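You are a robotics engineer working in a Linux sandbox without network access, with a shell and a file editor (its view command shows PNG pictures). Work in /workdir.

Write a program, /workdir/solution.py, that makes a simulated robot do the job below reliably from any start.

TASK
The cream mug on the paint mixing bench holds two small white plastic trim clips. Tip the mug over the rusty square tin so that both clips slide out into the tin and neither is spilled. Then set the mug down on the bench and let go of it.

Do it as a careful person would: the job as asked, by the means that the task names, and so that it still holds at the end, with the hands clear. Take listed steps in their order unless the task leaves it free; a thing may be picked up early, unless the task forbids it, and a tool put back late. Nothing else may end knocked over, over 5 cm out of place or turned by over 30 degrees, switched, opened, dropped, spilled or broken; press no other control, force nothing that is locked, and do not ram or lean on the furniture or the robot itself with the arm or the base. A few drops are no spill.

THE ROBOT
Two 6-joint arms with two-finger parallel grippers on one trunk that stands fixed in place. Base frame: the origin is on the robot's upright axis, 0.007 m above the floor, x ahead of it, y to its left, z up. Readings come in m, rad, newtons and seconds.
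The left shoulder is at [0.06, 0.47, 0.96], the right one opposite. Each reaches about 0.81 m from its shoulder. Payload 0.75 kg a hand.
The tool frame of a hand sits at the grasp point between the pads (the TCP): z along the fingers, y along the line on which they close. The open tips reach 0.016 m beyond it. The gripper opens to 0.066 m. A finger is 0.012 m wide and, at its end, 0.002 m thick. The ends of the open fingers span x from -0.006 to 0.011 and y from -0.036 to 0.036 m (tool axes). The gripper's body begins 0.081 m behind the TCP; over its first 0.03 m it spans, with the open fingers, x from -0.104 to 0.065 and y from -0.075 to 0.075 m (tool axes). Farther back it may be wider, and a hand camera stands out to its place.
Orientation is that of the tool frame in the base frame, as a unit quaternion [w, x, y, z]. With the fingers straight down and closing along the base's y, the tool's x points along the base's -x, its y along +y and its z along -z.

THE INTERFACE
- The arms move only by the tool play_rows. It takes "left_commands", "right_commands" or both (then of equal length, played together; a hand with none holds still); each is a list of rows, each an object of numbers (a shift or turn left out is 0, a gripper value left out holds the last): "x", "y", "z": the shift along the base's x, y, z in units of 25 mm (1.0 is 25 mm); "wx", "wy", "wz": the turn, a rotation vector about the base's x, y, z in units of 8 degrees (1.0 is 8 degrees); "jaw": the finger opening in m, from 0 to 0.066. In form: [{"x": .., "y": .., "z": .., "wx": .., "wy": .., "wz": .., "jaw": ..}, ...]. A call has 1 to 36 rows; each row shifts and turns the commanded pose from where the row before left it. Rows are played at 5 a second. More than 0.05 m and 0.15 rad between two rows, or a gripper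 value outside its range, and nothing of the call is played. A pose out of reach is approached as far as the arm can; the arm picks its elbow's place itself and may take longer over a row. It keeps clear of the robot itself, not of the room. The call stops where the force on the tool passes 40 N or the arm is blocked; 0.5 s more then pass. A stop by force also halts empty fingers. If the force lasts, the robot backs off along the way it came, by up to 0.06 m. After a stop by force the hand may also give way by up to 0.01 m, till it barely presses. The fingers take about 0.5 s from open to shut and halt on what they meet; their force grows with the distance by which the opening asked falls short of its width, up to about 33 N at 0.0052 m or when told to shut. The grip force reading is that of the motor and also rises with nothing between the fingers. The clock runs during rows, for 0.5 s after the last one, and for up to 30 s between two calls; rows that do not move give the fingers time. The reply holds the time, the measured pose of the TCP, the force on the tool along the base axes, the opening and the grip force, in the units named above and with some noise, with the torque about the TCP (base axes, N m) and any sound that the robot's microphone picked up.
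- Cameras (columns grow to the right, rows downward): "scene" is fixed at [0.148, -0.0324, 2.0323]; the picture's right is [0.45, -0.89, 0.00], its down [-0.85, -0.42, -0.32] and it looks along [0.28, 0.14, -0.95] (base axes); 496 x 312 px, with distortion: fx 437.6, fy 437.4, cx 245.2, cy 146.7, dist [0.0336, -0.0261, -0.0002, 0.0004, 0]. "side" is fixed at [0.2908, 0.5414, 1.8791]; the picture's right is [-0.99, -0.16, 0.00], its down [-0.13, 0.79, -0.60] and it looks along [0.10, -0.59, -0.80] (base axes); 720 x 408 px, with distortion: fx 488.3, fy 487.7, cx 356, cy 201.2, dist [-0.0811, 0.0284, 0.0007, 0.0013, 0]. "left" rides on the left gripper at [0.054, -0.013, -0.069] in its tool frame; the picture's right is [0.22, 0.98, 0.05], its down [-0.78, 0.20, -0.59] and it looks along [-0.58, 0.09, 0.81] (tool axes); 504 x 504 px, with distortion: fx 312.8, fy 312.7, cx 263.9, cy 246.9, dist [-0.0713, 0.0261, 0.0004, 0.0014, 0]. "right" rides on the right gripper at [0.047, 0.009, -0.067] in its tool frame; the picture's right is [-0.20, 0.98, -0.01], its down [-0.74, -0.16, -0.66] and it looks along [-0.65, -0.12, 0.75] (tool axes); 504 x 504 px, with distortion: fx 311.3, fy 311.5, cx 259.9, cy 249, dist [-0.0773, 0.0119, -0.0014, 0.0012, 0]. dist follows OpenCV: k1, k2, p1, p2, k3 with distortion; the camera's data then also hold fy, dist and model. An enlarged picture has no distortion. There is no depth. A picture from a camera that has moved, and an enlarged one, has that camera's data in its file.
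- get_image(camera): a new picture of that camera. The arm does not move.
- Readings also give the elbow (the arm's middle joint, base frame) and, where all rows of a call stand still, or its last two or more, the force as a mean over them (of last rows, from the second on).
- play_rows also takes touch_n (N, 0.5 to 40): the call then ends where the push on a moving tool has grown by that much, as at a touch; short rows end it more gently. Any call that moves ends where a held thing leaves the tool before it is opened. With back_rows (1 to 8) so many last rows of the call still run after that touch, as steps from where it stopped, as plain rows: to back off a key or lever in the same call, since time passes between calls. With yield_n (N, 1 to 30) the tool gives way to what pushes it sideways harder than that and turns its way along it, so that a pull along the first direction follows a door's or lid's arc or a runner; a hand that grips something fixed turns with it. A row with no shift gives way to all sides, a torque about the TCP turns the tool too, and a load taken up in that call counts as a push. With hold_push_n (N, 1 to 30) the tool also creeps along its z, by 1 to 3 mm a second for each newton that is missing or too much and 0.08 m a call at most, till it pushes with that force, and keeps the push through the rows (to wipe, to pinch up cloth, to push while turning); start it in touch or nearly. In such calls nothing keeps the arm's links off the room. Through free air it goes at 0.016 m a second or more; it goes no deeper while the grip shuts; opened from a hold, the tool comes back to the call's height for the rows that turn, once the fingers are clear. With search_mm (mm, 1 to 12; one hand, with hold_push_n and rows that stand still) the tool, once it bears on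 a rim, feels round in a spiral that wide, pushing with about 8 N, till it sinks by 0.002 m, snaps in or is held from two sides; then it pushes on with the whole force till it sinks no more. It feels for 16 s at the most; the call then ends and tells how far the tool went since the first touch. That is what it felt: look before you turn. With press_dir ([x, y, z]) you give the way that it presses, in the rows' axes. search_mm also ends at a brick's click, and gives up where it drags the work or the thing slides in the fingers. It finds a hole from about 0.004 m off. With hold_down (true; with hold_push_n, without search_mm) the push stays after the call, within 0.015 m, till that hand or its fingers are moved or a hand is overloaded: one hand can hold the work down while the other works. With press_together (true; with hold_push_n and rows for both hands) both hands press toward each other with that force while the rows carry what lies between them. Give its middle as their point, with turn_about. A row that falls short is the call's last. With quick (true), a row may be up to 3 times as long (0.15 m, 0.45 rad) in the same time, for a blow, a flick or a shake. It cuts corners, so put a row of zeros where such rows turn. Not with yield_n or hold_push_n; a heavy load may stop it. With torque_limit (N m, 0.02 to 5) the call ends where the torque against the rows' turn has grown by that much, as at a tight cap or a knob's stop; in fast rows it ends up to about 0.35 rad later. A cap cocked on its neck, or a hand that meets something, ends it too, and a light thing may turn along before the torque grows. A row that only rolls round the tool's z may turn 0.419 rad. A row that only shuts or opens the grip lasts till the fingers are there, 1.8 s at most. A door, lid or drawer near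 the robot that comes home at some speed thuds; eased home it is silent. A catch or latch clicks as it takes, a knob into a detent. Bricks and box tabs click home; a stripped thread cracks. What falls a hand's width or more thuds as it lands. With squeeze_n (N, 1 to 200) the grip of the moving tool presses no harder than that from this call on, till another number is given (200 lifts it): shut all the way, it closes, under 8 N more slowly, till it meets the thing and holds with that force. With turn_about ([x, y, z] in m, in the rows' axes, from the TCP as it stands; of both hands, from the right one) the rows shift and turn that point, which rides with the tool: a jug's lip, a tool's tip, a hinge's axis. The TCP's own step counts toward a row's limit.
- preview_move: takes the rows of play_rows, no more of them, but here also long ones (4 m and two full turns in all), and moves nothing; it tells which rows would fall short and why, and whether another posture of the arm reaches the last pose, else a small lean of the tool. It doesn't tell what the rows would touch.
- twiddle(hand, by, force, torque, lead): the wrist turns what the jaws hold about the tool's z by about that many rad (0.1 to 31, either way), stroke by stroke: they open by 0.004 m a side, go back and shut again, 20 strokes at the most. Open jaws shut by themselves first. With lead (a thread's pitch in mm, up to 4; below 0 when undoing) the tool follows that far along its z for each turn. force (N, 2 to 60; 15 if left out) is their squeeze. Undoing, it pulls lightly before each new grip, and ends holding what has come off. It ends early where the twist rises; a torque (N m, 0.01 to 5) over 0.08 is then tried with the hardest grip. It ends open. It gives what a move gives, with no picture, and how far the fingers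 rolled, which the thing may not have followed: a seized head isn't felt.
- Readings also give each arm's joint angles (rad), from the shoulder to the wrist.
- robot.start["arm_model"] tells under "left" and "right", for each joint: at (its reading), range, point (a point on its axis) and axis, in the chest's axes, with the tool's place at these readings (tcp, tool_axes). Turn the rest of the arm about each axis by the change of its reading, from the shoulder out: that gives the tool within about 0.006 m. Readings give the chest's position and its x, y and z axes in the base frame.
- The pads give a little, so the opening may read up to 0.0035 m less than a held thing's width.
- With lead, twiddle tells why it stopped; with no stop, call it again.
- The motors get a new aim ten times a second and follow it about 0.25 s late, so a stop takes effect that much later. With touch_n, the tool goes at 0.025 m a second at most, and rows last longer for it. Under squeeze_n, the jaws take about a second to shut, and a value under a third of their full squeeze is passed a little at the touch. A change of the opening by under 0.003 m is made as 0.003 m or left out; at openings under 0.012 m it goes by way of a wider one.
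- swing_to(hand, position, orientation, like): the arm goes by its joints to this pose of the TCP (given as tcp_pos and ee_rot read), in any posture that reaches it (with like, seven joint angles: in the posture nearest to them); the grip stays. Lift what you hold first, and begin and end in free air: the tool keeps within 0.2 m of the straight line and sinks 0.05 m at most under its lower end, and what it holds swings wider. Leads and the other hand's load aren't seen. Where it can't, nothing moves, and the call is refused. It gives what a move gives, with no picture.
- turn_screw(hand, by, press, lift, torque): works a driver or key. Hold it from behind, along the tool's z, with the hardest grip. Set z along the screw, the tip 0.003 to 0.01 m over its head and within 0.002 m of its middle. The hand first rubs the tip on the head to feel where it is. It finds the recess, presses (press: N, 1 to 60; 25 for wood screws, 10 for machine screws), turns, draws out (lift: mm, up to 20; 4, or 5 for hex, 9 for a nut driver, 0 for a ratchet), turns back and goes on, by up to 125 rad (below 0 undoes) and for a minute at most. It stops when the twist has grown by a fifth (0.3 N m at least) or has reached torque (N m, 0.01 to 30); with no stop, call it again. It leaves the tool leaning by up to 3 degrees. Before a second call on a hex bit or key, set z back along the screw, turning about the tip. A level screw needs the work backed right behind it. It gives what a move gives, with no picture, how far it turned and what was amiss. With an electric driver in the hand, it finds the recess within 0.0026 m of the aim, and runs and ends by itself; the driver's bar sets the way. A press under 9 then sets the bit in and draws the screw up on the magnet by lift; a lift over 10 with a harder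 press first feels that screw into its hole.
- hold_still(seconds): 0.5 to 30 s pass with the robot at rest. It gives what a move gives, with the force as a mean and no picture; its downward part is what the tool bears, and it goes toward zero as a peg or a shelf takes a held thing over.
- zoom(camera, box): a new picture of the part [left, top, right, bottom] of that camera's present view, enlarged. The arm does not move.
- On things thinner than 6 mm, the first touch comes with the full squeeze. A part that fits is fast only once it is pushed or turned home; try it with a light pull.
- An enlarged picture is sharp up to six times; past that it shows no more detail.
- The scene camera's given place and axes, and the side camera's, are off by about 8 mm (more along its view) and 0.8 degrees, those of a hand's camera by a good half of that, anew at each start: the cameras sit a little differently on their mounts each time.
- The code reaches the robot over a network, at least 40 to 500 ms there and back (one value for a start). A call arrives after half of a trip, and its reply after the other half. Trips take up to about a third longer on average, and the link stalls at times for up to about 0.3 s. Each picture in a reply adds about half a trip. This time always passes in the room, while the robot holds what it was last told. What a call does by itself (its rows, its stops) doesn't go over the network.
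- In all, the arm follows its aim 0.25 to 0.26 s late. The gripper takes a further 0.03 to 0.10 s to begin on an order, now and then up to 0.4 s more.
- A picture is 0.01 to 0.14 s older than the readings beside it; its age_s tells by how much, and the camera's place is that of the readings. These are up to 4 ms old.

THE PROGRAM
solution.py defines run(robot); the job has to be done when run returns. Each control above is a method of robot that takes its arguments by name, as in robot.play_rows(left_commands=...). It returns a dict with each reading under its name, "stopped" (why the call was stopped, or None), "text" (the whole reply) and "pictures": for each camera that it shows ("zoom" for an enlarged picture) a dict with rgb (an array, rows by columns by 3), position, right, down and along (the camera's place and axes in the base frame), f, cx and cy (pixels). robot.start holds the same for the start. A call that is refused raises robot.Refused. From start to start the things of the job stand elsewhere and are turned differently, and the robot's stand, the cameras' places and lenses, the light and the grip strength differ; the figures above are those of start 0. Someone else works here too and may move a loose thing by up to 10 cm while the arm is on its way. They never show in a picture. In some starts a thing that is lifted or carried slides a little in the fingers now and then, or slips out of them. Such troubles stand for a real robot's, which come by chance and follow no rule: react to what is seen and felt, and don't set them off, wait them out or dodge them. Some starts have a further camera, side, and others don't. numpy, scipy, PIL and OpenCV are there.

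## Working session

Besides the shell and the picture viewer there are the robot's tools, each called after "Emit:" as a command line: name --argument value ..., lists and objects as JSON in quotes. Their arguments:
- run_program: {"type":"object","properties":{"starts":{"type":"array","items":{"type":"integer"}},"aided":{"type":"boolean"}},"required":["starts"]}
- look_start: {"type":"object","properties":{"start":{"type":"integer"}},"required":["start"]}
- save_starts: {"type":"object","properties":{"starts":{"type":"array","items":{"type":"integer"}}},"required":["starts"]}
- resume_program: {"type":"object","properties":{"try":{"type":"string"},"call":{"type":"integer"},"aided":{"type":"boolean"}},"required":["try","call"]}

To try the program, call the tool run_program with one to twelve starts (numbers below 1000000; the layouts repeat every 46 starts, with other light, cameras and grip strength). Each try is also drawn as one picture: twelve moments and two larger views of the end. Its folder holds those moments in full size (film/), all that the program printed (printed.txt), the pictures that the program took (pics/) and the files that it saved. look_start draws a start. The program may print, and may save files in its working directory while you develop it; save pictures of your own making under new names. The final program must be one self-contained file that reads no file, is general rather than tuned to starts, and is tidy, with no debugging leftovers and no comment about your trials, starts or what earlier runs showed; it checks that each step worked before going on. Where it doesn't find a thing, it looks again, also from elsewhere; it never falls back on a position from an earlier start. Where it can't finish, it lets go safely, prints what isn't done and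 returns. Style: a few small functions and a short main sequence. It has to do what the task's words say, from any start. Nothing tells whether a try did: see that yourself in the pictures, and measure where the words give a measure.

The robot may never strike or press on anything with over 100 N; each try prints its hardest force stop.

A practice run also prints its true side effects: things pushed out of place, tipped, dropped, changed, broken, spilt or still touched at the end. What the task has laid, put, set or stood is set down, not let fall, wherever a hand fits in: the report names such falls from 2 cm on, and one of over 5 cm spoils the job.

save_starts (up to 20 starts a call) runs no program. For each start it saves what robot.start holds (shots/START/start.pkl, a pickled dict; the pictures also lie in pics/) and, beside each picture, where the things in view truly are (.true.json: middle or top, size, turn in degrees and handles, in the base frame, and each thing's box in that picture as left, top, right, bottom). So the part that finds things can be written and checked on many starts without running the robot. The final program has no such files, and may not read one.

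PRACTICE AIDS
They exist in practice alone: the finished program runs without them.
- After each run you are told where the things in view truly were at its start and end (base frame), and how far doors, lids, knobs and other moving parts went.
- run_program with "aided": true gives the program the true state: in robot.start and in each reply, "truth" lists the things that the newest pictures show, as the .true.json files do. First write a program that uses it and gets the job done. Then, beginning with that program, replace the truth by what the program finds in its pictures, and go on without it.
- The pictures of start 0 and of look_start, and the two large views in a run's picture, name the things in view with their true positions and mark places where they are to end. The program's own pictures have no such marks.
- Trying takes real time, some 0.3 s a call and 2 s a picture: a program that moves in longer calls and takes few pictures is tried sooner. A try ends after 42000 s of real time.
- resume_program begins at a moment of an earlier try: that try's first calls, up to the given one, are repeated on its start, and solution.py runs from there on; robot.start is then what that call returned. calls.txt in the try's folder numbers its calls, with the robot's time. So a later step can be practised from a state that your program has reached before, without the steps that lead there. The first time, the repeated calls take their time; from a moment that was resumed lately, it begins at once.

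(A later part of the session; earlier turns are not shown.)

Emit:
run_program --starts '[1,18]' --aided true

```text
start 1: the program crashed; ended at 54 s after 50 calls; force stops 0; side effects: none; picture: runs/007_start1/film.png
truly, at the start (base frame, m): mug middle [0.534, -0.216, 0.934], turned -159.0 degrees; rusty brush tin middle [0.449, 0.017, 0.949], turned 62.0 degrees; trim clip middle [0.539, -0.214, 0.902], turned -69.0 degrees; trim clip middle [0.563, -0.205, 0.902], turned -69.0 degrees; masking tape roll middle [0.296, 0.472, 0.899], turned -83.0 degrees; spray gun cup middle [0.273, 0.625, 0.944], turned -96.0 degrees; spray gun cup middle [0.412, 0.639, 0.944], turned -98.0 degrees; masking tape roll middle [0.32, 0.303, 0.899], turned -94.0 degrees; stirring stick middle [0.431, -0.367, 0.89], turned -23.0 degrees; engine enamel tin middle [0.268, 0.77, 0.935], turned -98.0 degrees
truly, at the end (base frame, m): mug middle [0.539, -0.211, 0.934], turned -153.0 degrees; rusty brush tin middle [0.449, 0.017, 0.949], turned 62.0 degrees; trim clip middle [0.56, -0.179, 0.902], turned -79.0 degrees; stirring stick middle [0.431, -0.367, 0.89], turned -23.0 degrees; mixing cup middle [0.684, -0.336, 0.941], turned -25.0 degrees; masking tape roll middle [0.296, 0.472, 0.899], turned -83.0 degrees; spray gun cup middle [0.273, 0.625, 0.944], turned -96.0 degrees; spray gun cup middle [0.412, 0.639, 0.944], turned -98.0 degrees; masking tape roll middle [0.32, 0.303, 0.899], turned -94.0 degrees; cup of thinner middle [0.763, -0.185, 0.941], turned -129.0 degrees; engine enamel tin middle [0.268, 0.77, 0.935], turned -98.0 degrees; cup of grey primer middle [0.83, -0.344, 0.941], turned -84.0 degrees; cup of red base coat middle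 [0.729, 0.024, 0.941], turned -39.0 degrees
truly, parts that move: mixing bench right drawer slides from 0 (shut) to 336 (open) mm: 0 at the start, 0 to 0 on the way, 0 at the end
Traceback (most recent call last):
  File "solution.py", line 490, in run
    try: _run(robot)
         ~~~~^^^^^^^
  File "solution.py", line 448, in run
    if back or norm(gap(a.pose,G)[0])>0.0015: a.move(G,tol,0.4)
                                              ~~~~~~^^^^^^^^^^^
  File "solution.py", line 345, in move
    raise Trouble(f"the {self.side} hand did not get to its goal")
<run_path>.Trouble: the right hand did not get to its goal

start 18: the program crashed; ended at 357 s after 298 calls; force stops 3, the hardest at 44 N; side effects: mug is still touched; picture: runs/007_start18/film.png
truly, at the start (base frame, m): mug middle [0.498, -0.169, 0.926], turned -174.0 degrees; rusty brush tin middle [0.482, 0.022, 0.941], turned 11.0 degrees; masking tape roll middle [0.369, 0.551, 0.891], turned -88.0 degrees; masking tape roll middle [0.376, 0.38, 0.891], turned -100.0 degrees; stirring stick middle [0.375, -0.299, 0.883], turned -118.0 degrees; spray gun cup middle [0.362, 0.705, 0.936], turned -102.0 degrees; spray gun cup middle [0.501, 0.705, 0.936], turned -103.0 degrees; engine enamel tin middle [0.371, 0.85, 0.928], turned -104.0 degrees
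truly, at the end (base frame, m): mug middle [0.505, -0.185, 1.012], turned -147.0 degrees; rusty brush tin middle [0.482, 0.022, 0.941], turned 11.0 degrees; stirring stick middle [0.375, -0.299, 0.883], turned -118.0 degrees; mixing cup middle [0.663, -0.199, 0.934], turned -81.0 degrees; masking tape roll middle [0.369, 0.551, 0.891], turned -88.0 degrees; masking tape roll middle [0.376, 0.38, 0.891], turned -100.0 degrees; mixing bench right drawer middle [0.483, -0.079, 0.739], slid to 0.0 (shut 0.0, open 0.336); spray gun cup middle [0.362, 0.705, 0.936], turned -102.0 degrees; cup of thinner middle [0.788, -0.122, 0.934], turned -43.0 degrees; cup of grey primer middle [0.82, -0.315, 0.934], turned -90.0 degrees; spray gun cup middle [0.501, 0.705, 0.936], turned -103.0 degrees
truly, parts that move: mixing bench right drawer slides from 0 (shut) to 336 (open) mm: 0 at the start, 0 to 0 on the way, 0 at the end
Traceback (most recent call last):
  File "solution.py", line 490, in run
    try: _run(robot)
         ~~~~^^^^^^^
  File "solution.py", line 460, in run
    D=home@inv(held); a.move(frame(0.03*UP)@D,0.004); a.move(frame(0.005*UP)@D,0.003,0.3); a.shift(-0.012*UP,pace=0.2)
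                      ~~~~~~^^^^^^^^^^^^^^^^^^^^^^^^
  File "solution.py", line 345, in move
    raise Trouble(f"the {self.side} hand did not get to its goal")
<run_path>.Trouble: the right hand did not get to its goal
```

```bash
cd /workdir; ls runs; cat runs/00[7-9]*/res.txt runs/01*/res.txt
```

```text
002_start13
003_start13
004_start1
004_start18
006_start0
006_start2
006_start3
006_start5
006_start6
006_start7
006_start8
006_start9
007_start1
007_start18
25 57 62 0: at -57.4 1.0 62.4 -0.2 24.6 -0.1 | up 0.68 w9.2 -57 -0 63 0 24 0 T2 | roll 0.68 w9.2 -57 -2 64 -4 20 -1 F 21.9
25 57 62 0: at -56.9 -0.8 60.9 0.2 25.8 0.1 | up 0.78 w8.9 -56 -1 63 -1 26 -1 T1 | roll 0.71 w9.0 -56 -2 64 -3 24 -2 F 21.2
25 57 58 0: at -58.3 0.3 56.1 -0.0 25.4 0.1 | up 0.74 w10.3 -64 -0 62 5 9 0 T19 | roll 0.64 w10.3 -64 -1 62 -2 4 -0 F 20.9
25 57 54 0: at -56.6 2.5 53.3 -1.1 25.6 -0.8 | up 0.74 w10.3 -64 -0 60 6 3 -0 T25 F 21.0
25 57 66 0: at -56.3 5.1 65.3 -2.9 25.5 -1.4 | up 0.77 w9.9 -60 -0 67 5 28 2 T3 | roll 0.55 w10.0 -58 -2 69 -12 4 -8 F 21.7
25 57 62 12: at -56.8 2.5 60.8 11.7 25.3 -0.1 | up 0.77 w9.2 -57 0 64 6 23 2 T3 | roll 0.70 w9.0 -55 -1 65 3 22 0 F 20.6
25 57 62 25: at -58.3 6.5 61.2 25.0 25.1 0.0 | up 0.69 w10.2 -59 0 67 6 -14 2 T40 F 21.1
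25 57 62 -12: at -57.5 -2.2 62.2 -11.7 24.9 0.2 | up 0.72 w9.5 -59 -1 64 -5 17 -2 T9 | roll 0.70 w9.5 -58 -2 64 -5 17 -2 F 20.8
25 61 62 0: at -61.0 4.5 57.7 -2.6 25.7 -1.5 | up 0.74 w10.9 -67 -1 63 6 7 -0 T22 F 21.0
35 55 62 0: at -56.0 -1.3 59.9 -0.6 35.3 -0.4 | up 0.76 w9.7 -60 -0 65 6 20 2 T16 | roll 0.67 w9.7 -59 -1 66 3 19 0 F 21.5
35 55 66 0: at -55.1 0.5 62.8 -0.6 35.5 -0.2 | up 0.76 w9.9 -59 -0 66 5 25 2 T12 | roll 0.63 w9.7 -58 -1 66 4 24 2 F 20.9
cat: 'runs/01*/res.txt': No such file or directory
```

```bash
cd /workdir; cat dev/main.py
```

```text
"""Tip the two trim clips out of the cream mug into the rusty tin, then set the mug down.

Poses are 4 x 4 matrices. The frame of the mug and that of the tin sit in the middle of the foot
with z up; the mug's handle is on its -x side. A hand's frame sits at the TCP with x along the
fingers, y along their closing line and the hand camera on its -z side.
"""
from collections import namedtuple

import cv2
import numpy as np
from numpy.linalg import inv, norm
from scipy.interpolate import CubicSpline
from scipy.spatial.transform import Rotation

UP = np.array([0.0, 0.0, 1.0])
MUG_RADIUS, MUG_HEIGHT = 0.039, 0.095
TIN_HALF, TIN_HEIGHT = 0.062, 0.125
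SEARCH_LEVEL = 0.88     # level on which pictures are searched; the hand camera measures the bench
CARRY_HEIGHT = 0.165    # of the mug's foot over the bench
BLURS = np.array([0.6, 1.5, 3, 6, 12])


class Trouble(Exception):
    """A step did not work."""


# ---------------------------------------------------------------- geometry

def frame(position=(0, 0, 0), yaw=0.0, pitch=0.0, roll=0.0):
    """A pose whose x axis has the heading yaw and dips by pitch (degrees)."""
    pose = np.eye(4)
    pose[:3, :3] = Rotation.from_euler("ZYX", [yaw, pitch, roll], degrees=True).as_matrix()
    pose[:3, 3] = position
    return pose


def place(poses, points):
    return points @ np.swapaxes(poses[..., :3, :3], -1, -2) + poses[..., None, :3, 3]


def unit(vectors):
    return vectors / (norm(vectors, axis=-1, keepdims=True) + 1e-12)


def heading(vector):
    return np.degrees(np.arctan2(vector[1], vector[0]))


def gap(start, goal):
    """Shift (m) and turn (rotation vector, degrees) that lead from one pose to another."""
    turn = Rotation.from_matrix(goal[:3, :3] @ start[:3, :3].T).as_rotvec(degrees=True)
    return goal[:3, 3] - start[:3, 3], turn


def along(poses, count=5):
    """Poses on the straight ways from each given pose to the next."""
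    shares = np.linspace(0, 1, count)[:, None]
    parts = np.repeat(np.array(poses[:-1])[:, None], count, 1)
    for part, goal in zip(parts, poses[1:]):
        shift, turn = gap(part[0], goal)
        part[:, :3, :3] = Rotation.from_rotvec(shares * turn, degrees=True).as_matrix() @ part[:, :3, :3]
        part[:, :3, 3] += shares * shift
    return parts.reshape(-1, 4, 4)


# ---------------------------------------------------------------- shapes

def arc(centre, radius, first, last, count):
    return centre + radius * np.exp(1j * np.radians(np.linspace(first, last, count)))


def ring(radius, height, count=24):
    circle = arc(0, radius, 0, 360, count + 1)[1:]
    return np.c_[circle.real, circle.imag, np.full(count, height)]


def sweep(path, profile):
    """Grid of points and normals of a profile drawn along a level path (both complex)."""
    outward = -1j * np.gradient(path)
    flat = path[:, None] + (outward / abs(outward))[:, None] * profile.real
    points = np.dstack(np.broadcast_arrays(flat.real, flat.imag, profile.imag))
    return np.dstack([points, unit(np.cross(*np.gradient(points, axis=(0, 1))))])


def outline(surfaces, inside, eye):
    """Evenly spread points, with tangents, of the outline that surfaces show to an eye."""
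    found = []
    for grid in surfaces:
        for rows in grid, grid.swapaxes(0, 1):
            facing = ((rows[..., :3] - eye) * rows[..., 3:]).sum(-1)
            i, j = np.nonzero(facing[:-1] * facing[1:] < 0)
            share = facing[i, j] / (facing[i, j] - facing[i + 1, j])
            found.append(rows[i, j] + share[:, None] * (rows[i + 1, j] - rows[i, j]))
    points, normals = np.hsplit(np.vstack(found), 2)
    rays = unit(eye - points)
    keep = np.unique(rays * norm(eye - 0.05 * UP) // 0.004, axis=0, return_index=True)[1]
    keep = keep[~inside(points[keep] + np.arange(0, 0.12, 0.004)[:, None, None] * rays[keep]).any(0)]
    return points[keep], np.cross(normals, rays)[keep]


HANDLE = CubicSpline(range(9), [38.5 + 18j, 51 + 23j, 61 + 32j, 68.5 + 46j, 71.5 + 58.5j,
                                68.5 + 70j, 62 + 79j, 52 + 82j, 40 + 78j])(np.linspace(1, 7, 24)) / 1000
MUG_WALL = np.r_[arc(-3.3 + 5.2j, 2.2, -100, -10, 4), np.linspace(-1.1 + 12j, 90j, 20),
                 arc(-2.3 + 92.7j, 2.3, 0, 200, 6)] / 1000
HANDLE_SECTION = arc(0, 0.0054, 1, 361, 13) - arc(0, 0.0014, -1, -361, 13)
MUG_SURFACES = [sweep(arc(0, MUG_RADIUS, 0, 360, 49), MUG_WALL),
                sweep(HANDLE, HANDLE_SECTION)[..., [0, 2, 1, 3, 5, 4]] * [-1, 1, 1, -1, 1, 1]]
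TIN_PLAN = np.outer([1, 1j, -1, -1j], np.r_[np.linspace(60 - 54j, 60 + 54j, 20), arc(57 + 57j, 3, 0, 90, 3)])
TIN_SURFACES = [sweep(TIN_PLAN.ravel() / 1000, profile / 1000) for profile in
                (np.r_[arc(-1 + 2j, 2, -100, 0, 4), np.linspace(5j, 118j, 16)], arc(123j, 2, -60, 240, 8))]


def in_mug(points):
    x, y, z = np.moveaxis(points, -1, 0)
    inside = (np.hypot(x, y) < MUG_RADIUS - 0.0025) & (abs(z - MUG_HEIGHT / 2) < MUG_HEIGHT / 2 - 0.004)
    near = (abs(y) < 0.004) & (x < -MUG_RADIUS)
    inside[near] = abs((1j * z - x)[near, None] - HANDLE).min(1) < 0.003
    return inside


def in_tin(points):
    return (abs(points - TIN_HEIGHT / 2 * UP) < TIN_HALF - 0.004).all(-1)


def finger_corners(opening):
    """Corners of both fingers' outlines as the hand camera sees them, in the hand's frame."""
    one = np.array([[-35, 5, 20.7], [16.7, 0, 2.3], [16.7, 0, -7.6], [16.7, 2.2, -7.6], [-15, 15.7, -14]]) / 1000
    one[:, 1] += opening / 2
    return one[::-1] * [1, -1, 1], one


def finger_outline(opening):
    lines = [np.linspace(a, b, int(norm(b - a) / 0.0016))[1:-1] for corners in finger_corners(opening)
             for a, b in zip(corners, corners[1:]) if norm(b - a) > 0.008]
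    return np.vstack(lines), unit(np.vstack([np.gradient(line, axis=0) for line in lines]))


# tone: a picture that is higher on the thing than round it; period: the turn after which it looks the same
Thing = namedtuple("Thing", "name radius height period least_score outline tone colour")
MUG = Thing("mug", MUG_RADIUS, MUG_HEIGHT, 360, 0.36, lambda eye: outline(MUG_SURFACES, in_mug, eye),
            lambda view: view.warm, lambda view: view.cream())
TIN = Thing("tin", TIN_HALF, TIN_HEIGHT, 90, 0.25, lambda eye: outline(TIN_SURFACES, in_tin, eye),
            lambda view: -view.light / 3, lambda view: view.rust())


# ---------------------------------------------------------------- pictures

def sample(image, pixels):
    pixels = np.atleast_2d(pixels).astype(np.complex64)
    return cv2.remap(image, pixels.real.copy(), pixels.imag.copy(), cv2.INTER_LINEAR)


def slope(image):
    return (cv2.Scharr(image, -1, 1, 0) + 1j * cv2.Scharr(image, -1, 0, 1)) / 32


def level_grid(near, far, right, left, step):
    return np.mgrid[near:far:step, right:left:step, 0:1].reshape(3, -1).T + SEARCH_LEVEL * UP


class View:
    """One picture with its camera. Places in it are complex: column + i row."""

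    def __init__(self, picture):
        self.picture = picture
        self.pose = np.eye(4)
        self.pose[:3] = np.column_stack([picture[key] for key in ("right", "down", "along", "position")])
        rgb = np.asarray(picture["rgb"], np.float32)
        red, green, blue = np.moveaxis(np.log(cv2.GaussianBlur(rgb, (0, 0), 1.1) + 12), 2, 0)
        self.warm, self.red = red - blue, red - green
        self.light = np.log(cv2.GaussianBlur(rgb.mean(2), (0, 0), 0.8) + 25)
        self.free = np.ones_like(self.light)

    def pixels(self, points):
        lens = self.picture
        k1, k2, p1, p2, k3 = lens.get("dist", np.zeros(5))
        local = (points - self.pose[:3, 3]) @ self.pose[:3, :3]
        flat = (local[..., 0] + 1j * local[..., 1]) / np.maximum(local[..., 2], 0.005)
        r2 = np.minimum(abs(flat) ** 2, 2)
        flat = flat * (1 + r2 * (k1 + r2 * (k2 + r2 * k3)) + 2 * (p2 * flat.real + p1 * flat.imag))
        flat = flat + r2 * complex(p2, p1)
        return lens["cx"] + lens["f"] * flat.real + 1j * (lens["cy"] + lens.get("fy", lens["f"]) * flat.imag)

    def region(self, corners):
        """Mask of a polygon given in space."""
        pixels = self.pixels(corners)
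        polygon = np.c_[pixels.real, pixels.imag].astype(np.int32)
        return cv2.fillPoly(np.zeros_like(self.light), [polygon], 1)

    def hide_fingers(self, hand, opening):
        for corners in finger_corners(opening):
            corners[[0, -1]] += 0.5 * (corners[[0, -1]] - corners[[1, -2]])
            self.free *= 1 - cv2.dilate(self.region(place(hand, corners)), np.ones((9, 9)))

    def against_bench(self):
        """Warmth, redness and lightness, each less that of the bench's grey."""
        grey = self.free * (abs(self.warm) < 0.4)
        bench = self.pixels(level_grid(0.35, 0.75, -0.35, 0.35, 0.02))
        values = sample(np.dstack([self.warm, self.red, self.light, grey]), bench)[0]
        values = values[values[:, 3] >= values[:, 3].max() - 0.01]
        warm, red, light, _ = np.median(values[values[:, 2] >= np.percentile(values[:, 2], 30)], 0)
        return self.warm - warm, self.red - red, self.light - light

    def cream(self):
        warm, red, _ = self.against_bench()
        return np.clip(warm / 0.06 - 0.3, 0, 1) * (warm < 0.35) * (red < np.minimum(0.02 + warm / 2, 0.13))

    def rust(self):
        warm, red, light = self.against_bench()
        brown = np.clip(warm / 0.2, 0, 1) * (red > 0.35 * warm) * (red < 0.1 + 0.7 * warm) * (light < 0)
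        return 0.7 * brown + 0.3 * np.clip(-light / 0.4, 0, 1)

    def edges(self, tone):
        """Ever more blurred maps of the edges' directions and of the way in which the tone rises."""
        def crest(field, floor):
            return self.free * field / (cv2.dilate(abs(field), np.ones((3, 3))) + floor ** 2)

        rise = slope(tone)
        lines = crest(slope(self.light) ** 2 + slope(2.5 * self.warm) ** 2, 0.02)
        steps = crest(rise * abs(rise), 0.012)
        maps = np.dstack([0.65 * lines.real, 0.65 * lines.imag, 0.35 * steps.real, 0.35 * steps.imag])
        return [cv2.GaussianBlur(maps, (0, 0), blur) * np.float32(np.hypot(1, blur)) for blur in BLURS]

    def agreement(self, edges, poses, points, tangents):
        """For each pose, how well each point of an outline lies on an edge."""
        pixels = self.pixels(place(poses, points))
        inward = 1j * (self.pixels(place(poses, points + 1e-4 * tangents)) - pixels)
        inward /= abs(inward) + 1e-12
        wanted = np.stack([(inward ** 2).real, (inward ** 2).imag, inward.real, inward.imag], -1)
        return (sample(edges, pixels) * wanted).sum(-1)


def search(view, edges, shape, guess, spread, pivot, seed, rounds):
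    """One narrowing random search for the pose at which an outline follows the edges: (score, pose)."""
    def posed(steps):
        change = np.tile(np.eye(4), (len(steps), 1, 1))
        change[:, :3, :3] = Rotation.from_rotvec(steps[:, 3:] * spread[3:], degrees=True).as_matrix()
        change[:, :3, 3] = steps[:, :3] * spread[:3] / 1000 + pivot - change[:, :3, :3] @ pivot
        return guess @ change

    random = np.random.default_rng(seed)
    mean, scatter = np.zeros(6), np.eye(6)
    for count in [600] * 2 + [200] * rounds:
        steps = np.vstack([mean, random.multivariate_normal(mean, scatter, count)])
        poses = posed(steps)
        points, tangents = shape((inv(poses[0]) @ view.pose)[:3, 3])
        if len(points) < 10:
            return 0.0, guess
        stray = np.median(view.pixels(place(poses[:30], points)).std(0))
        scores = view.agreement(edges[abs(BLURS - stray / 4).argmin()], poses, points, tangents).mean(1)
        best = steps[np.argsort(0.003 * (steps ** 2).sum(1) - scores)[:20]]
        scatter = 0.35 * scatter + 0.65 * (best - mean).T @ (best - mean) / len(best)
        mean = best.mean(0)
    pose = posed(mean[None])[0]
    in_sight = max(sample(view.free, view.pixels(place(pose, points))).sum(), len(points) / 3)
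    return view.agreement(edges[0], pose, points, tangents).sum() / in_sight, pose


def fit(view, thing, guesses, spread, pivot=(0, 0, 0.06), rounds=18):
    """Best (score, pose) of a thing near the guesses. spread: mm along and degrees about its axes."""
    edges = view.edges(thing.tone(view))
    return max((search(view, edges, thing.outline, guess, np.array(spread), pivot, seed, rounds)
                for seed, guess in enumerate(guesses)), key=lambda found: found[0])


def likely_places(view, thing):
    """Places on the bench at which a picture shows a patch of the thing's colour and size."""
    spots, colour = level_grid(0.2, 0.86, -0.5, 0.6, 0.01), np.float32(thing.colour(view) * view.free)

    def share(width, height):
        around = ring(width * thing.radius, height * thing.height, 12)
        return sample(colour, view.pixels(spots[:, None] + around)).mean(1)

    merit = (share(0.8, 1) + share(0.4, 0.7) + share(0.8, 0.3)) / 3 - 0.7 * share(2, 0.5)
    for _ in range(2):
        best = merit.argmax()
        if merit[best] > 0.3:
            yield spots[best]
        merit[norm(spots - spots[best], axis=1) < 2 * thing.radius] = 0


# ---------------------------------------------------------------- the robot

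class Arm:
    """One arm with its gripper and hand camera."""

    def __init__(self, robot, side):
        self.robot, self.side, self.reply = robot, side, robot.start
        self.sign = 1 if side == "left" else -1
        self.home = self.pose
        self.mount = inv(self.pose) @ View(robot.start["pictures"][side]).pose
        self.held = None
        model = robot.start["arm_model"][side]
        joints = np.array([model["point"][1], model["point"][3], model["point"][5], model["tcp"]])
        self.shoulder = joints[0] + robot.start["chest position"]
        self.lengths = norm(np.diff(joints, axis=0), axis=1)

    @property
    def pose(self):
        tool = frame(self.reply[self.side + "_tcp_pos"])
        tool[:3, :3] = Rotation.from_quat(np.roll(self.reply[self.side + "_ee_rot"], -1)).as_matrix()
        return tool @ frame(pitch=-90)

    @property
    def opening(self):
        return self.reply[self.side + "_gripper_width"]

    def stretch(self, poses):
        """Share of the arm's length that these poses need; infinite where the wrist cannot follow."""
        upper, fore, hand = self.lengths
        x, y, z = (poses[:, :3, 3] - hand * poses[:, :3, 0] - self.shoulder).T
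        span = norm([x, y, z], axis=0)
        bend = np.arccos(np.clip((span ** 2 + fore ** 2 - upper ** 2) / (2 * span * fore), -1, 1))
        forearm = Rotation.from_euler("ZY", np.c_[np.arctan2(y, x), bend - np.arcsin(z / span)])
        twist, tilt, roll = (forearm.inv() * Rotation.from_matrix(poses[:, :3, :3])).as_euler("XYX", True).T
        if abs(np.r_[twist, roll]).max() > 166 or tilt.min() < 12 or tilt.max() > 120 or span.min() < 0.18:
            return np.inf
        return span.max() / (upper + fore)

    def play(self, rows):
        """Play rows and tell whether they ran to their end."""
        for first in range(0, len(rows), 36):
            self.reply = self.robot.play_rows(**{self.side + "_commands": rows[first:first + 36]})
            if self.held is not None and (self.opening < 0.004 or "left the tool" in str(self.reply["stopped"])):
                raise Trouble("the mug slipped out of the fingers")
            if self.reply["stopped"]:
                return False
        return True

    def shift(self, shift, turn=np.zeros(3), pace=1.0):
        count = int(max(norm(shift) / 0.025, norm(turn) / 7) / pace) + 1
        values = np.r_[shift / 0.025, turn / 8] / count
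        return self.play([dict(zip(("x", "y", "z", "wx", "wy", "wz"), values.tolist()))] * count)

    def move(self, goal, within=0.01, pace=1.0):
        """Go to a pose, making up for what the soft joints fall short."""
        stops = 0
        for _ in range(6):
            if not self.shift(*gap(self.pose, goal), pace):
                stops, pace = stops + 1, pace / 2
            shift, turn = gap(self.pose, goal)
            if norm(shift) < within and norm(turn) < 4 or stops > 2:
                break
        if norm(shift) > within + 0.012 or norm(turn) > 10:
            raise Trouble(f"the {self.side} hand did not get to its goal")

    def jaw(self, opening):
        steps = np.linspace(self.opening, opening, 6)[1:].clip(0, 0.066)
        self.play([{"jaw": step} for step in steps.tolist()] + [{}] * 3)

    def view(self, picture=None):
        """A picture of the hand camera, new unless given, with the fingers masked."""
        view = View(picture or self.robot.get_image(camera=self.side)["pictures"][self.side])
        view.pose = self.pose @ self.mount
        view.hide_fingers(self.pose, self.opening)
        return view

    def find_own_fingers(self):
        """Correct the camera's place on the hand by where it sees the open fingers."""
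        view, lines = self.view(), finger_outline(self.opening)
        view.free[:] = 1
        fingers = TIN._replace(name="fingers", outline=lambda eye: lines)
        score, hand = fit(view, fingers, [self.pose] * 3, (5, 5, 5, 0, 0, 0))
        if score > 0.45:
            self.mount = inv(hand) @ view.pose
        return score > 0.45


class Eyes:
    """Finds things with the fixed cameras and, where they fail, with the camera of an idle hand."""

    def __init__(self, robot, arms):
        self.robot, self.arms = robot, arms
        self.fixed = [name for name in ("scene", "side") if name in robot.start["pictures"]]

    def cameras(self, spot, busy=None):
        """The cameras that may show a spot; an idle hand turns toward it when its turn comes."""
        yield from self.fixed
        for side, arm in self.arms.items():
            if arm is not busy:
                way = spot - arm.home[:3, 3]
                dip = np.degrees(np.arcsin(-unit(way)[2]))
                arm.move(frame(arm.home[:3, 3], heading(way), min(dip + 20, 90)), 0.03)
                yield side

    def view(self, camera):
        if camera in self.arms:
            return self.arms[camera].view()
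        return View(self.robot.get_image(camera=camera)["pictures"][camera])

    def close_up(self, camera, whole, centre, radius):
        """An enlarged view of a ball round centre, or None if that is out of the picture."""
        middle, (rows, columns) = whole.pixels(centre), whole.light.shape
        if not (0 < middle.real < columns and 0 < middle.imag < rows):
            return None
        half = max(whole.picture["f"] * radius / norm(centre - whole.pose[:3, 3]), rows / 12)
        box = np.clip(np.tile([middle.real, middle.imag], 2) + half * np.array([-1, -1, 1, 1]), 0, [columns, rows] * 2)
        picture = self.robot.zoom(camera=camera, box=box.astype(int).tolist())["pictures"]["zoom"]
        return self.arms[camera].view(picture) if camera in self.arms else View(picture)

    def recognise(self, camera, whole, thing):
        """The pose of a thing standing on the bench as one camera sees it, or None."""
        slack = (10, 3, 3) if camera in self.arms else (4, 0, 0)
        turns = [frame(yaw=yaw) for yaw in range(0, thing.period, 45)]
        for spot in likely_places(whole, thing):
            _, rough = fit(whole, thing, [frame(spot) @ turn for turn in turns], (18, 18, *slack, 20), rounds=6)
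            view = self.close_up(camera, whole, rough[:3, 3] + thing.height / 2 * UP, thing.radius + 0.08)
            if view:
                score, pose = fit(view, thing, [rough] + [rough @ turn for turn in turns], (5, 5, *slack, 15))
                if score > thing.least_score:
                    return pose
        return None

    def find(self, things, busy=None):
        """Poses of things on the bench, all from the same camera if one shows them all."""
        known = [None] * len(things)
        for camera in self.cameras(np.array([0.5, 0, SEARCH_LEVEL]), busy):
            whole = self.view(camera)
            seen = [self.recognise(camera, whole, thing) for thing in things]
            if all(pose is not None for pose in seen):
                return seen
            known = [new if old is None else old for old, new in zip(known, seen)]
        for thing, pose in zip(things, known):
            if pose is None:
                raise Trouble(f"no camera shows the {thing.name} standing on the bench")
        return known


# ---------------------------------------------------------------- planning

def approach(mug, skew):
    """Hand poses that lead from above to the grip, with the fingertips well inside the handle's loop."""
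    bar = mug @ frame((-0.07, 0, 0), skew)
    return [bar @ frame((x, 0, z), pitch=pitch)
            for x, z, pitch in ((-0.08, 0.19, 55), (-0.05, 0.08, 28), (-0.014, 0.071, 25), (0.013, 0.062, 25))]
```

```bash
cd /workdir; cat dev/exp1.py; echo ------; cat dev/dbg.py; ls dev runs
```

```text
def run(robot):
    arms={s:Arm(robot,s) for s in('left','right')}; eyes=Eyes(robot,arms); a=arms['right']
    mug,tin=eyes.find([MUG,TIN]); home=None; out=open('res.txt','w')
    a.move(approach(mug,0)[0]); a.find_own_fingers()
    s,mug=fit(a.view(),MUG,[mug]*4,(20,20,12,3,3,5))
    a.move(approach(mug,0)[1],0.005); a.find_own_fingers()
    for pitch,r,z,skew in[(25,57,62,0),(25,57,58,0),(25,57,54,0),(25,57,66,0),(25,57,62,12),(25,57,62,25),(25,57,62,-12),(25,61,62,0),(35,55,62,0),(35,55,66,0),(15,58,59,0),(25,61,66,0),(25,57,70,0)]:
        for back,tol in((0.06,0.005),(0.027,0.003),(0,0.0015),(0,0.0015)):
            s,mug=fit(a.view(),MUG,[mug]*3,(8,8,6,2,2,8))
            if s<0.4: return
            G=mug@frame((-0.07,0,0),skew)@frame((0.07-r/1000-back,0,z/1000+back*0.3),pitch=pitch)
            if back or norm(gap(a.pose,G)[0])>0.0015: a.move(G,tol,0.4)
        if home is None: home=mug
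        held=inv(a.pose)@mug; line=f'{pitch} {r} {z} {skew}: at {_six(inv(held))}'
        a.jaw(0); w=a.opening
        def chk(tag):
            nonlocal held,line
            s,m=fit(a.view(),MUG,[a.pose@held]*2,(4,3,4,3,10,8),pivot=(-0.07,0,0.065)); held=inv(a.pose)@m
            line+=f' | {tag} {s:.2f} w{a.opening*1000:.1f} '+' '.join('%.0f'%float(x) for x in _six(inv(held)).split())
        U=frame(0.1*UP)@a.pose; a.move(U,pace=0.5); chk('up'); line+=f" T{_thing(a.reply,'mug')['tilt']}"
        if _thing(a.reply,'mug')['tilt']<20:
            a.move(U@frame(roll=-70)); chk('roll'); a.move(U)
        print(line,'F',a.reply['right_gripper_force'],file=out,flush=True)
        D=home@inv(held); a.move(frame(0.03*UP)@D,0.004); a.move(frame(0.005*UP)@D,0.003,0.3); a.shift(-0.012*UP,pace=0.2)
        a.jaw(0.066); mug=a.pose@held; a.move(a.pose@frame((-0.05,0,0)))
------


# ---- practice logging
import pickle as _pk, time as _time, traceback as _tb
np.set_printoptions(precision=1, suppress=True, linewidth=250)
_LOG = open('log.txt', 'w'); _DATA = []
def _say(*a): print(*a, file=_LOG, flush=True)
def _six(T): return ' '.join('%.1f' % v for v in np.r_[T[:3, 3] * 1000, Rotation.from_matrix(T[:3, :3]).as_euler('ZYX', degrees=True)])
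def _thing(r, n): return next((t for t in r.get('truth', []) if t['name'] == n), None)
_fit = fit
def fit(view, thing, guesses, spread, **k):
    s, p = _fit(view, thing, guesses, spread, **k)
    who = _tb.extract_stack()[-2].name
    _say('  fit', len(_DATA), who, thing.name, '%.2f' % s, _six(p), '| off', _six(inv(guesses[0]) @ p))
    pic = dict(view.picture); pic['rgb'] = cv2.imencode('.png', np.asarray(pic['rgb']))[1]
    _DATA.append(dict(who=who, thing=thing.name, pic=pic, pose=view.pose, free=np.packbits(view.free > 0), guesses=guesses, spread=spread, k=k, score=s, found=p))
    return s, p
_play = Arm.play
def _played(self, rows):
    try: return _play(self, rows)
    finally:
        r = self.reply; m = _thing(r, 'mug')
        who = [f.name for f in _tb.extract_stack() if f.name not in ('_played', 'shift', 'move')][-1]
        _say(r['time'], self.side[0], who, len(rows), _six(self.pose), 'w %.1f/%.0f F %.0f st %.3f' % (self.opening * 1000, r[self.side + '_gripper_force'], norm(r[self.side + '_contact_force']), self.stretch(self.pose[None])),
             (m['centre'], m['yaw'], m['tilt']) if m else '', 'STOP ' + r['stopped'][:110] if r['stopped'] else '', *[l for l in r['text'].split('\n') if 'sound' in l or 'heard' in l])
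Arm.play = _played
_run = run
def run(robot):
    try: _run(robot)
    finally: _pk.dump(_DATA, open('data.pkl', 'wb'))
dev:
c1.py
cam.py
dbg.py
exp1.py
f1.py
f2.py
fits.pkl
lib0.py
main.py
mont.py
rect.py
show.py
summ.py
t1.py
t2.py
t3.py
t4.py
t5.py
tile.py
vis.py

runs:
002_start13
003_start13
004_start1
004_start18
006_start0
006_start2
006_start3
006_start5
006_start6
006_start7
006_start8
006_start9
007_start1
007_start18
```

```bash
cd /workdir; cat runs/007_start1/log.txt | cut -c1-200; echo; tail -25 runs/007_start18/log.txt | cut -c1-220
```

```text
  fit 0 recognise mug 0.43 531.7 -198.6 879.6 21.0 0.0 0.0 | off 1.7 1.4 -0.4 21.0 0.0 0.0
  fit 1 recognise mug 0.49 528.4 -199.9 875.2 22.4 0.0 0.0 | off -3.5 -0.0 -4.4 1.3 0.0 0.0
  fit 2 recognise tin 0.49 425.8 26.2 879.5 -28.0 0.0 0.0 | off -44.2 -3.8 -0.5 -28.0 0.0 0.0
  fit 3 recognise tin 0.43 424.2 24.7 885.8 -27.9 0.0 0.0 | off -0.7 -2.2 6.4 0.0 0.0 0.0
4.6 r run 10 387.1 -259.9 1067.9 22.3 55.0 0.4 w 65.9/0 F 7 st 0.640 ([0.534, -0.216, 0.934], -159.0, 0) 
  fit 4 find_own_fingers fingers 0.80 382.8 -262.3 1069.1 22.3 55.0 0.4 | off -3.8 -0.6 -3.3 -0.0 0.0 -0.0
  fit 5 run mug 0.60 540.8 -211.1 883.6 19.9 0.5 2.7 | off 7.2 -15.1 8.3 -2.5 0.5 2.7
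7.6 r run 5 430.5 -249.7 967.5 21.8 28.4 3.3 w 65.9/0 F 6 st 0.460 ([0.534, -0.216, 0.934], -159.0, 0) 
8.4 r run 1 428.4 -255.7 961.4 21.4 28.3 2.7 w 65.9/0 F 6 st 0.448 ([0.534, -0.216, 0.934], -159.0, 0) 
  fit 6 find_own_fingers fingers 0.77 428.4 -255.7 961.4 21.4 28.3 2.7 | off 0.0 -0.0 0.0 -0.0 0.0 0.0
  fit 7 run mug 0.64 556.0 -227.9 886.6 18.0 -0.7 1.3 | off 8.6 -20.8 4.1 -1.9 -1.3 -1.4
10.7 r run 2 445.3 -268.4 964.9 18.5 24.2 1.2 w 65.9/0 F 7 st 0.447 ([0.534, -0.216, 0.934], -159.0, 0) 
  fit 8 run mug 0.65 556.5 -228.3 886.5 18.4 -0.6 1.3 | off 0.3 -0.6 -0.1 0.4 0.1 -0.1
12.6 r run 4 474.2 -258.2 951.5 18.9 24.6 1.1 w 65.9/0 F 12 st 0.489 ([0.534, -0.216, 0.934], -159.0, 0) 
13.5 r run 1 476.4 -256.7 952.9 18.9 24.9 1.4 w 65.9/0 F 10 st 0.495 ([0.534, -0.216, 0.934], -159.0, 0) 
  fit 9 run mug 0.65 556.7 -227.5 887.4 18.2 -0.3 1.4 | off 0.5 0.7 0.9 -0.2 0.3 0.1
15.2 r run 3 502.4 -246.5 951.1 19.1 24.5 1.8 w 65.9/0 F 11 st 0.536 ([0.534, -0.216, 0.934], -159.0, 0) 
16.1 r run 1 503.9 -248.1 948.7 18.5 24.9 1.6 w 65.9/0 F 12 st 0.538 ([0.534, -0.216, 0.934], -159.0, 0) 
17.0 r run 1 503.3 -245.5 950.0 18.8 24.4 1.4 w 65.9/0 F 8 st 0.538 ([0.534, -0.216, 0.934], -159.0, 0) 
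17.8 r run 1 504.2 -245.2 950.9 19.2 24.1 1.8 w 65.9/0 F 5 st 0.538 ([0.534, -0.216, 0.934], -159.0, 0) 
18.7 r run 1 503.4 -247.2 948.3 18.8 24.8 1.6 w 65.9/0 F 3 st 0.538 ([0.534, -0.216, 0.934], -159.0, 0) 
  fit 10 run mug 0.63 558.1 -225.8 888.3 18.0 -1.2 1.3 | off 1.9 1.3 0.8 -0.2 -0.9 -0.2
20.0 r run 1 503.7 -245.9 951.0 18.6 24.0 1.3 w 65.9/0 F 6 st 0.538 ([0.534, -0.216, 0.934], -159.0, 0) 
20.9 r run 1 502.3 -244.3 949.4 18.4 23.4 1.3 w 65.9/0 F 7 st 0.534 ([0.534, -0.216, 0.934], -159.0, 0) 
23.5 r jaw 8 501.8 -244.1 948.2 18.5 23.6 1.6 w 9.2/22 F 5 st 0.534 ([0.534, -0.215, 0.934], -160.0, 0) 
25.7 r run 8 502.0 -245.1 1021.6 18.0 26.4 0.4 w 9.2/22 F 10 st 0.584 ([0.535, -0.218, 1.006], -160.0, 4) 
27.0 r run 3 502.8 -242.9 1046.7 18.8 23.9 1.7 w 9.2/21 F 9 st 0.593 ([0.535, -0.215, 1.032], -159.0, 2) 
  fit 11 chk mug 0.68 556.3 -223.5 983.3 18.2 0.2 1.1 | off -1.4 0.9 -1.8 -0.1 0.9 -0.4
30.0 r run 10 502.2 -243.8 1050.2 22.0 26.1 -66.4 w 9.2/22 F 7 st inf ([0.531, -0.216, 1.028], -136.0, 63) 
  fit 12 chk mug 0.68 568.8 -253.7 997.4 43.2 19.8 -57.5 | off -4.2 6.3 -3.6 3.5 3.5 1.7
33.1 r run 10 500.2 -244.8 1057.7 15.1 24.4 -0.2 w 9.2/22 F 5 st 0.605 ([0.532, -0.216, 1.042], -158.0, 5) 
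34.5 r run 4 502.5 -245.1 995.3 14.9 17.9 1.1 w 9.2/22 F 5 st 0.541 ([0.534, -0.212, 0.982], -158.0, 1) 
35.4 r run 1 502.3 -246.5 981.6 14.5 18.7 0.1 w 9.2/22 F 5 st 0.536 ([0.534, -0.214, 0.967], -158.0, 0) 
36.8 r run 4 504.8 -247.7 952.8 14.6 18.9 -0.1 w 9.2/22 F 5 st 0.528 ([0.536, -0.214, 0.938], -157.0, 0) 
37.6 r run 1 504.0 -249.2 950.7 14.0 19.3 0.1 w 9.2/21 F 5 st 0.527 ([0.535, -0.217, 0.935], -158.0, 1) 
38.5 r run 1 503.3 -247.9 949.4 14.6 19.8 -0.0 w 9.2/22 F 12 st 0.527 ([0.534, -0.215, 0.934], -158.0, 1) 
39.3 r run 1 502.3 -246.9 949.4 14.6 20.0 0.0 w 9.2/22 F 12 st 0.528 ([0.534, -0.214, 0.934], -158.0, 1) 
40.1 r run 1 502.5 -246.8 950.1 14.6 19.8 0.2 w 9.2/22 F 13 st 0.528 ([0.534, -0.214, 0.935], -158.0, 1) 
41.0 r run 1 503.1 -246.5 955.6 14.4 18.9 0.2 w 9.2/22 F 12 st 0.528 ([0.534, -0.214, 0.941], -158.0, 0) 
42.2 r run 3 505.2 -245.3 963.3 14.8 16.4 1.0 w 9.2/22 F 5 st 0.527 ([0.537, -0.211, 0.951], -158.0, 3) 
44.8 r jaw 8 504.9 -243.3 964.6 15.0 16.1 0.9 w 65.9/0 F 5 st 0.528 ([0.539, -0.211, 0.934], -153.0, 0) 
45.9 r run 2 460.7 -256.7 972.1 14.9 16.8 0.6 w 65.9/0 F 14 st 0.462 ([0.539, -0.211, 0.934], -153.0, 0) 
  fit 13 run mug 0.63 562.6 -224.1 886.7 23.3 -1.7 0.9 | off -2.1 -4.0 -18.5 5.0 2.6 -0.5
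47.8 r run 4 453.4 -271.6 962.0 23.3 22.9 1.2 w 65.9/0 F 15 st inf ([0.539, -0.211, 0.934], -153.0, 0) 
  fit 14 run mug 0.62 563.5 -222.2 889.6 35.0 -1.6 1.1 | off 1.7 1.5 2.9 11.8 0.3 0.6
49.3 r run 5 457.5 -272.5 964.1 25.1 23.1 -1.0 w 65.9/0 F 9 st inf ([0.539, -0.211, 0.934], -153.0, 0) 
50.1 r run 4 458.3 -271.9 965.6 25.4 23.0 -1.1 w 65.9/0 F 9 st inf ([0.539, -0.211, 0.934], -153.0, 0) 
51.0 r run 4 458.5 -271.8 965.9 25.4 22.9 -1.1 w 65.9/0 F 10 st inf ([0.539, -0.211, 0.934], -153.0, 0) 
51.8 r run 4 459.5 -271.6 966.5 25.3 22.8 -0.9 w 65.9/0 F 12 st inf ([0.539, -0.211, 0.934], -153.0, 0) 
52.6 r run 4 460.4 -271.1 966.1 25.3 22.8 -0.9 w 65.9/0 F 11 st inf ([0.539, -0.211, 0.934], -153.0, 0) 
53.5 r run 4 461.3 -270.3 965.3 25.2 23.0 -1.0 w 65.9/0 F 11 st inf ([0.539, -0.211, 0.934], -153.0, 0) 

328.9 r run 1 470.6 -197.6 944.4 32.8 34.1 3.5 w 65.8/1 F 6 st inf ([0.498, -0.17, 0.926], -171.0, 0) 
329.8 r run 1 470.6 -197.7 944.4 32.8 34.0 3.4 w 65.8/0 F 3 st inf ([0.498, -0.17, 0.926], -171.0, 0) 
330.6 r run 1 470.4 -198.8 943.2 32.9 34.4 4.1 w 65.8/0 F 6 st inf ([0.498, -0.17, 0.926], -170.0, 0) 
333.5 r jaw 8 470.9 -200.2 942.8 32.7 34.7 4.3 w 9.9/20 F 1 st inf ([0.506, -0.18, 0.927], -152.0, 1) 
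334.7 r run 8 468.9 -200.5 956.5 33.1 35.9 4.1 w 9.7/21 F 12 st inf ([0.503, -0.181, 0.933], -151.0, 8) 
335.8 r run 7 469.1 -200.6 957.1 33.0 35.9 4.2 w 9.7/21 F 12 st inf ([0.503, -0.182, 0.933], -151.0, 9) 
336.8 r run 7 469.3 -201.0 959.0 33.3 36.1 4.3 w 9.7/21 F 10 st inf ([0.503, -0.182, 0.934], -151.0, 10) 
337.6 r run 7 469.4 -201.0 959.6 33.2 35.9 4.2 w 9.7/22 F 10 st inf ([0.503, -0.182, 0.934], -151.0, 10) 
338.4 r run 7 469.4 -201.5 962.3 33.6 35.9 4.4 w 9.9/21 F 12 st inf ([0.502, -0.183, 0.936], -151.0, 12) 
342.1 r run 7 474.6 -197.8 1040.9 34.8 34.5 5.4 w 9.9/21 F 13 st 0.634 ([0.507, -0.178, 1.014], -150.0, 12) 
  fit 62 chk mug 0.76 514.5 -172.8 965.4 28.1 9.8 2.4 | off -9.2 -5.8 -13.1 -5.0 10.3 -2.3
345.1 r run 10 470.8 -198.1 1046.2 36.1 35.0 -63.4 w 9.7/21 F 12 st 0.636 ([0.502, -0.174, 1.02], -124.0, 61) 
  fit 63 chk mug 0.63 539.0 -191.0 990.0 57.2 18.6 -54.2 | off -1.3 0.9 -0.6 0.5 0.5 0.0
346.9 r run 10 473.4 -201.3 1048.4 34.0 34.6 -40.7 w 9.7/21 F 16 st 0.637 ([0.504, -0.18, 1.02], -132.0, 42) 
348.1 r run 7 473.8 -201.1 1049.4 33.9 34.2 -27.8 w 9.7/21 F 16 st 0.636 ([0.505, -0.18, 1.021], -136.0, 32) 
349.3 r run 5 474.4 -203.4 1047.4 33.6 34.3 -13.9 w 9.7/22 F 14 st 0.634 ([0.505, -0.182, 1.019], -141.0, 22) 
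350.3 r run 3 473.8 -204.0 1045.2 33.6 34.4 -7.7 w 9.7/21 F 12 st 0.631 ([0.504, -0.182, 1.016], -143.0, 18) 
351.4 r run 2 472.7 -203.7 1043.3 33.8 34.5 0.6 w 9.7/21 F 15 st 0.629 ([0.503, -0.182, 1.014], -146.0, 15) 
352.2 r run 1 473.2 -204.4 1043.3 33.6 34.3 0.8 w 9.7/21 F 13 st 0.628 ([0.504, -0.183, 1.014], -146.0, 15) 
353.0 r run 5 473.1 -204.3 1043.3 33.6 34.3 0.8 w 9.7/20 F 15 st 0.628 ([0.503, -0.183, 1.014], -146.0, 15) 
353.8 r run 5 473.1 -204.3 1043.4 33.8 34.4 0.9 w 9.7/22 F 13 st 0.629 ([0.503, -0.183, 1.014], -146.0, 15) 
354.6 r run 5 473.4 -204.9 1042.2 33.5 34.0 1.4 w 9.7/21 F 14 st 0.625 ([0.504, -0.183, 1.014], -146.0, 15) 
355.4 r run 5 473.6 -204.8 1042.2 33.4 33.8 0.9 w 9.7/22 F 13 st 0.625 ([0.504, -0.183, 1.014], -146.0, 14) 
356.2 r run 5 474.1 -205.7 1042.1 33.4 33.7 0.6 w 9.7/21 F 13 st 0.624 ([0.505, -0.184, 1.013], -146.0, 14) 
357.0 r run 5 473.9 -206.4 1040.2 33.4 33.4 0.8 w 9.7/21 F 13 st inf ([0.505, -0.185, 1.012], -146.0, 14) 
```

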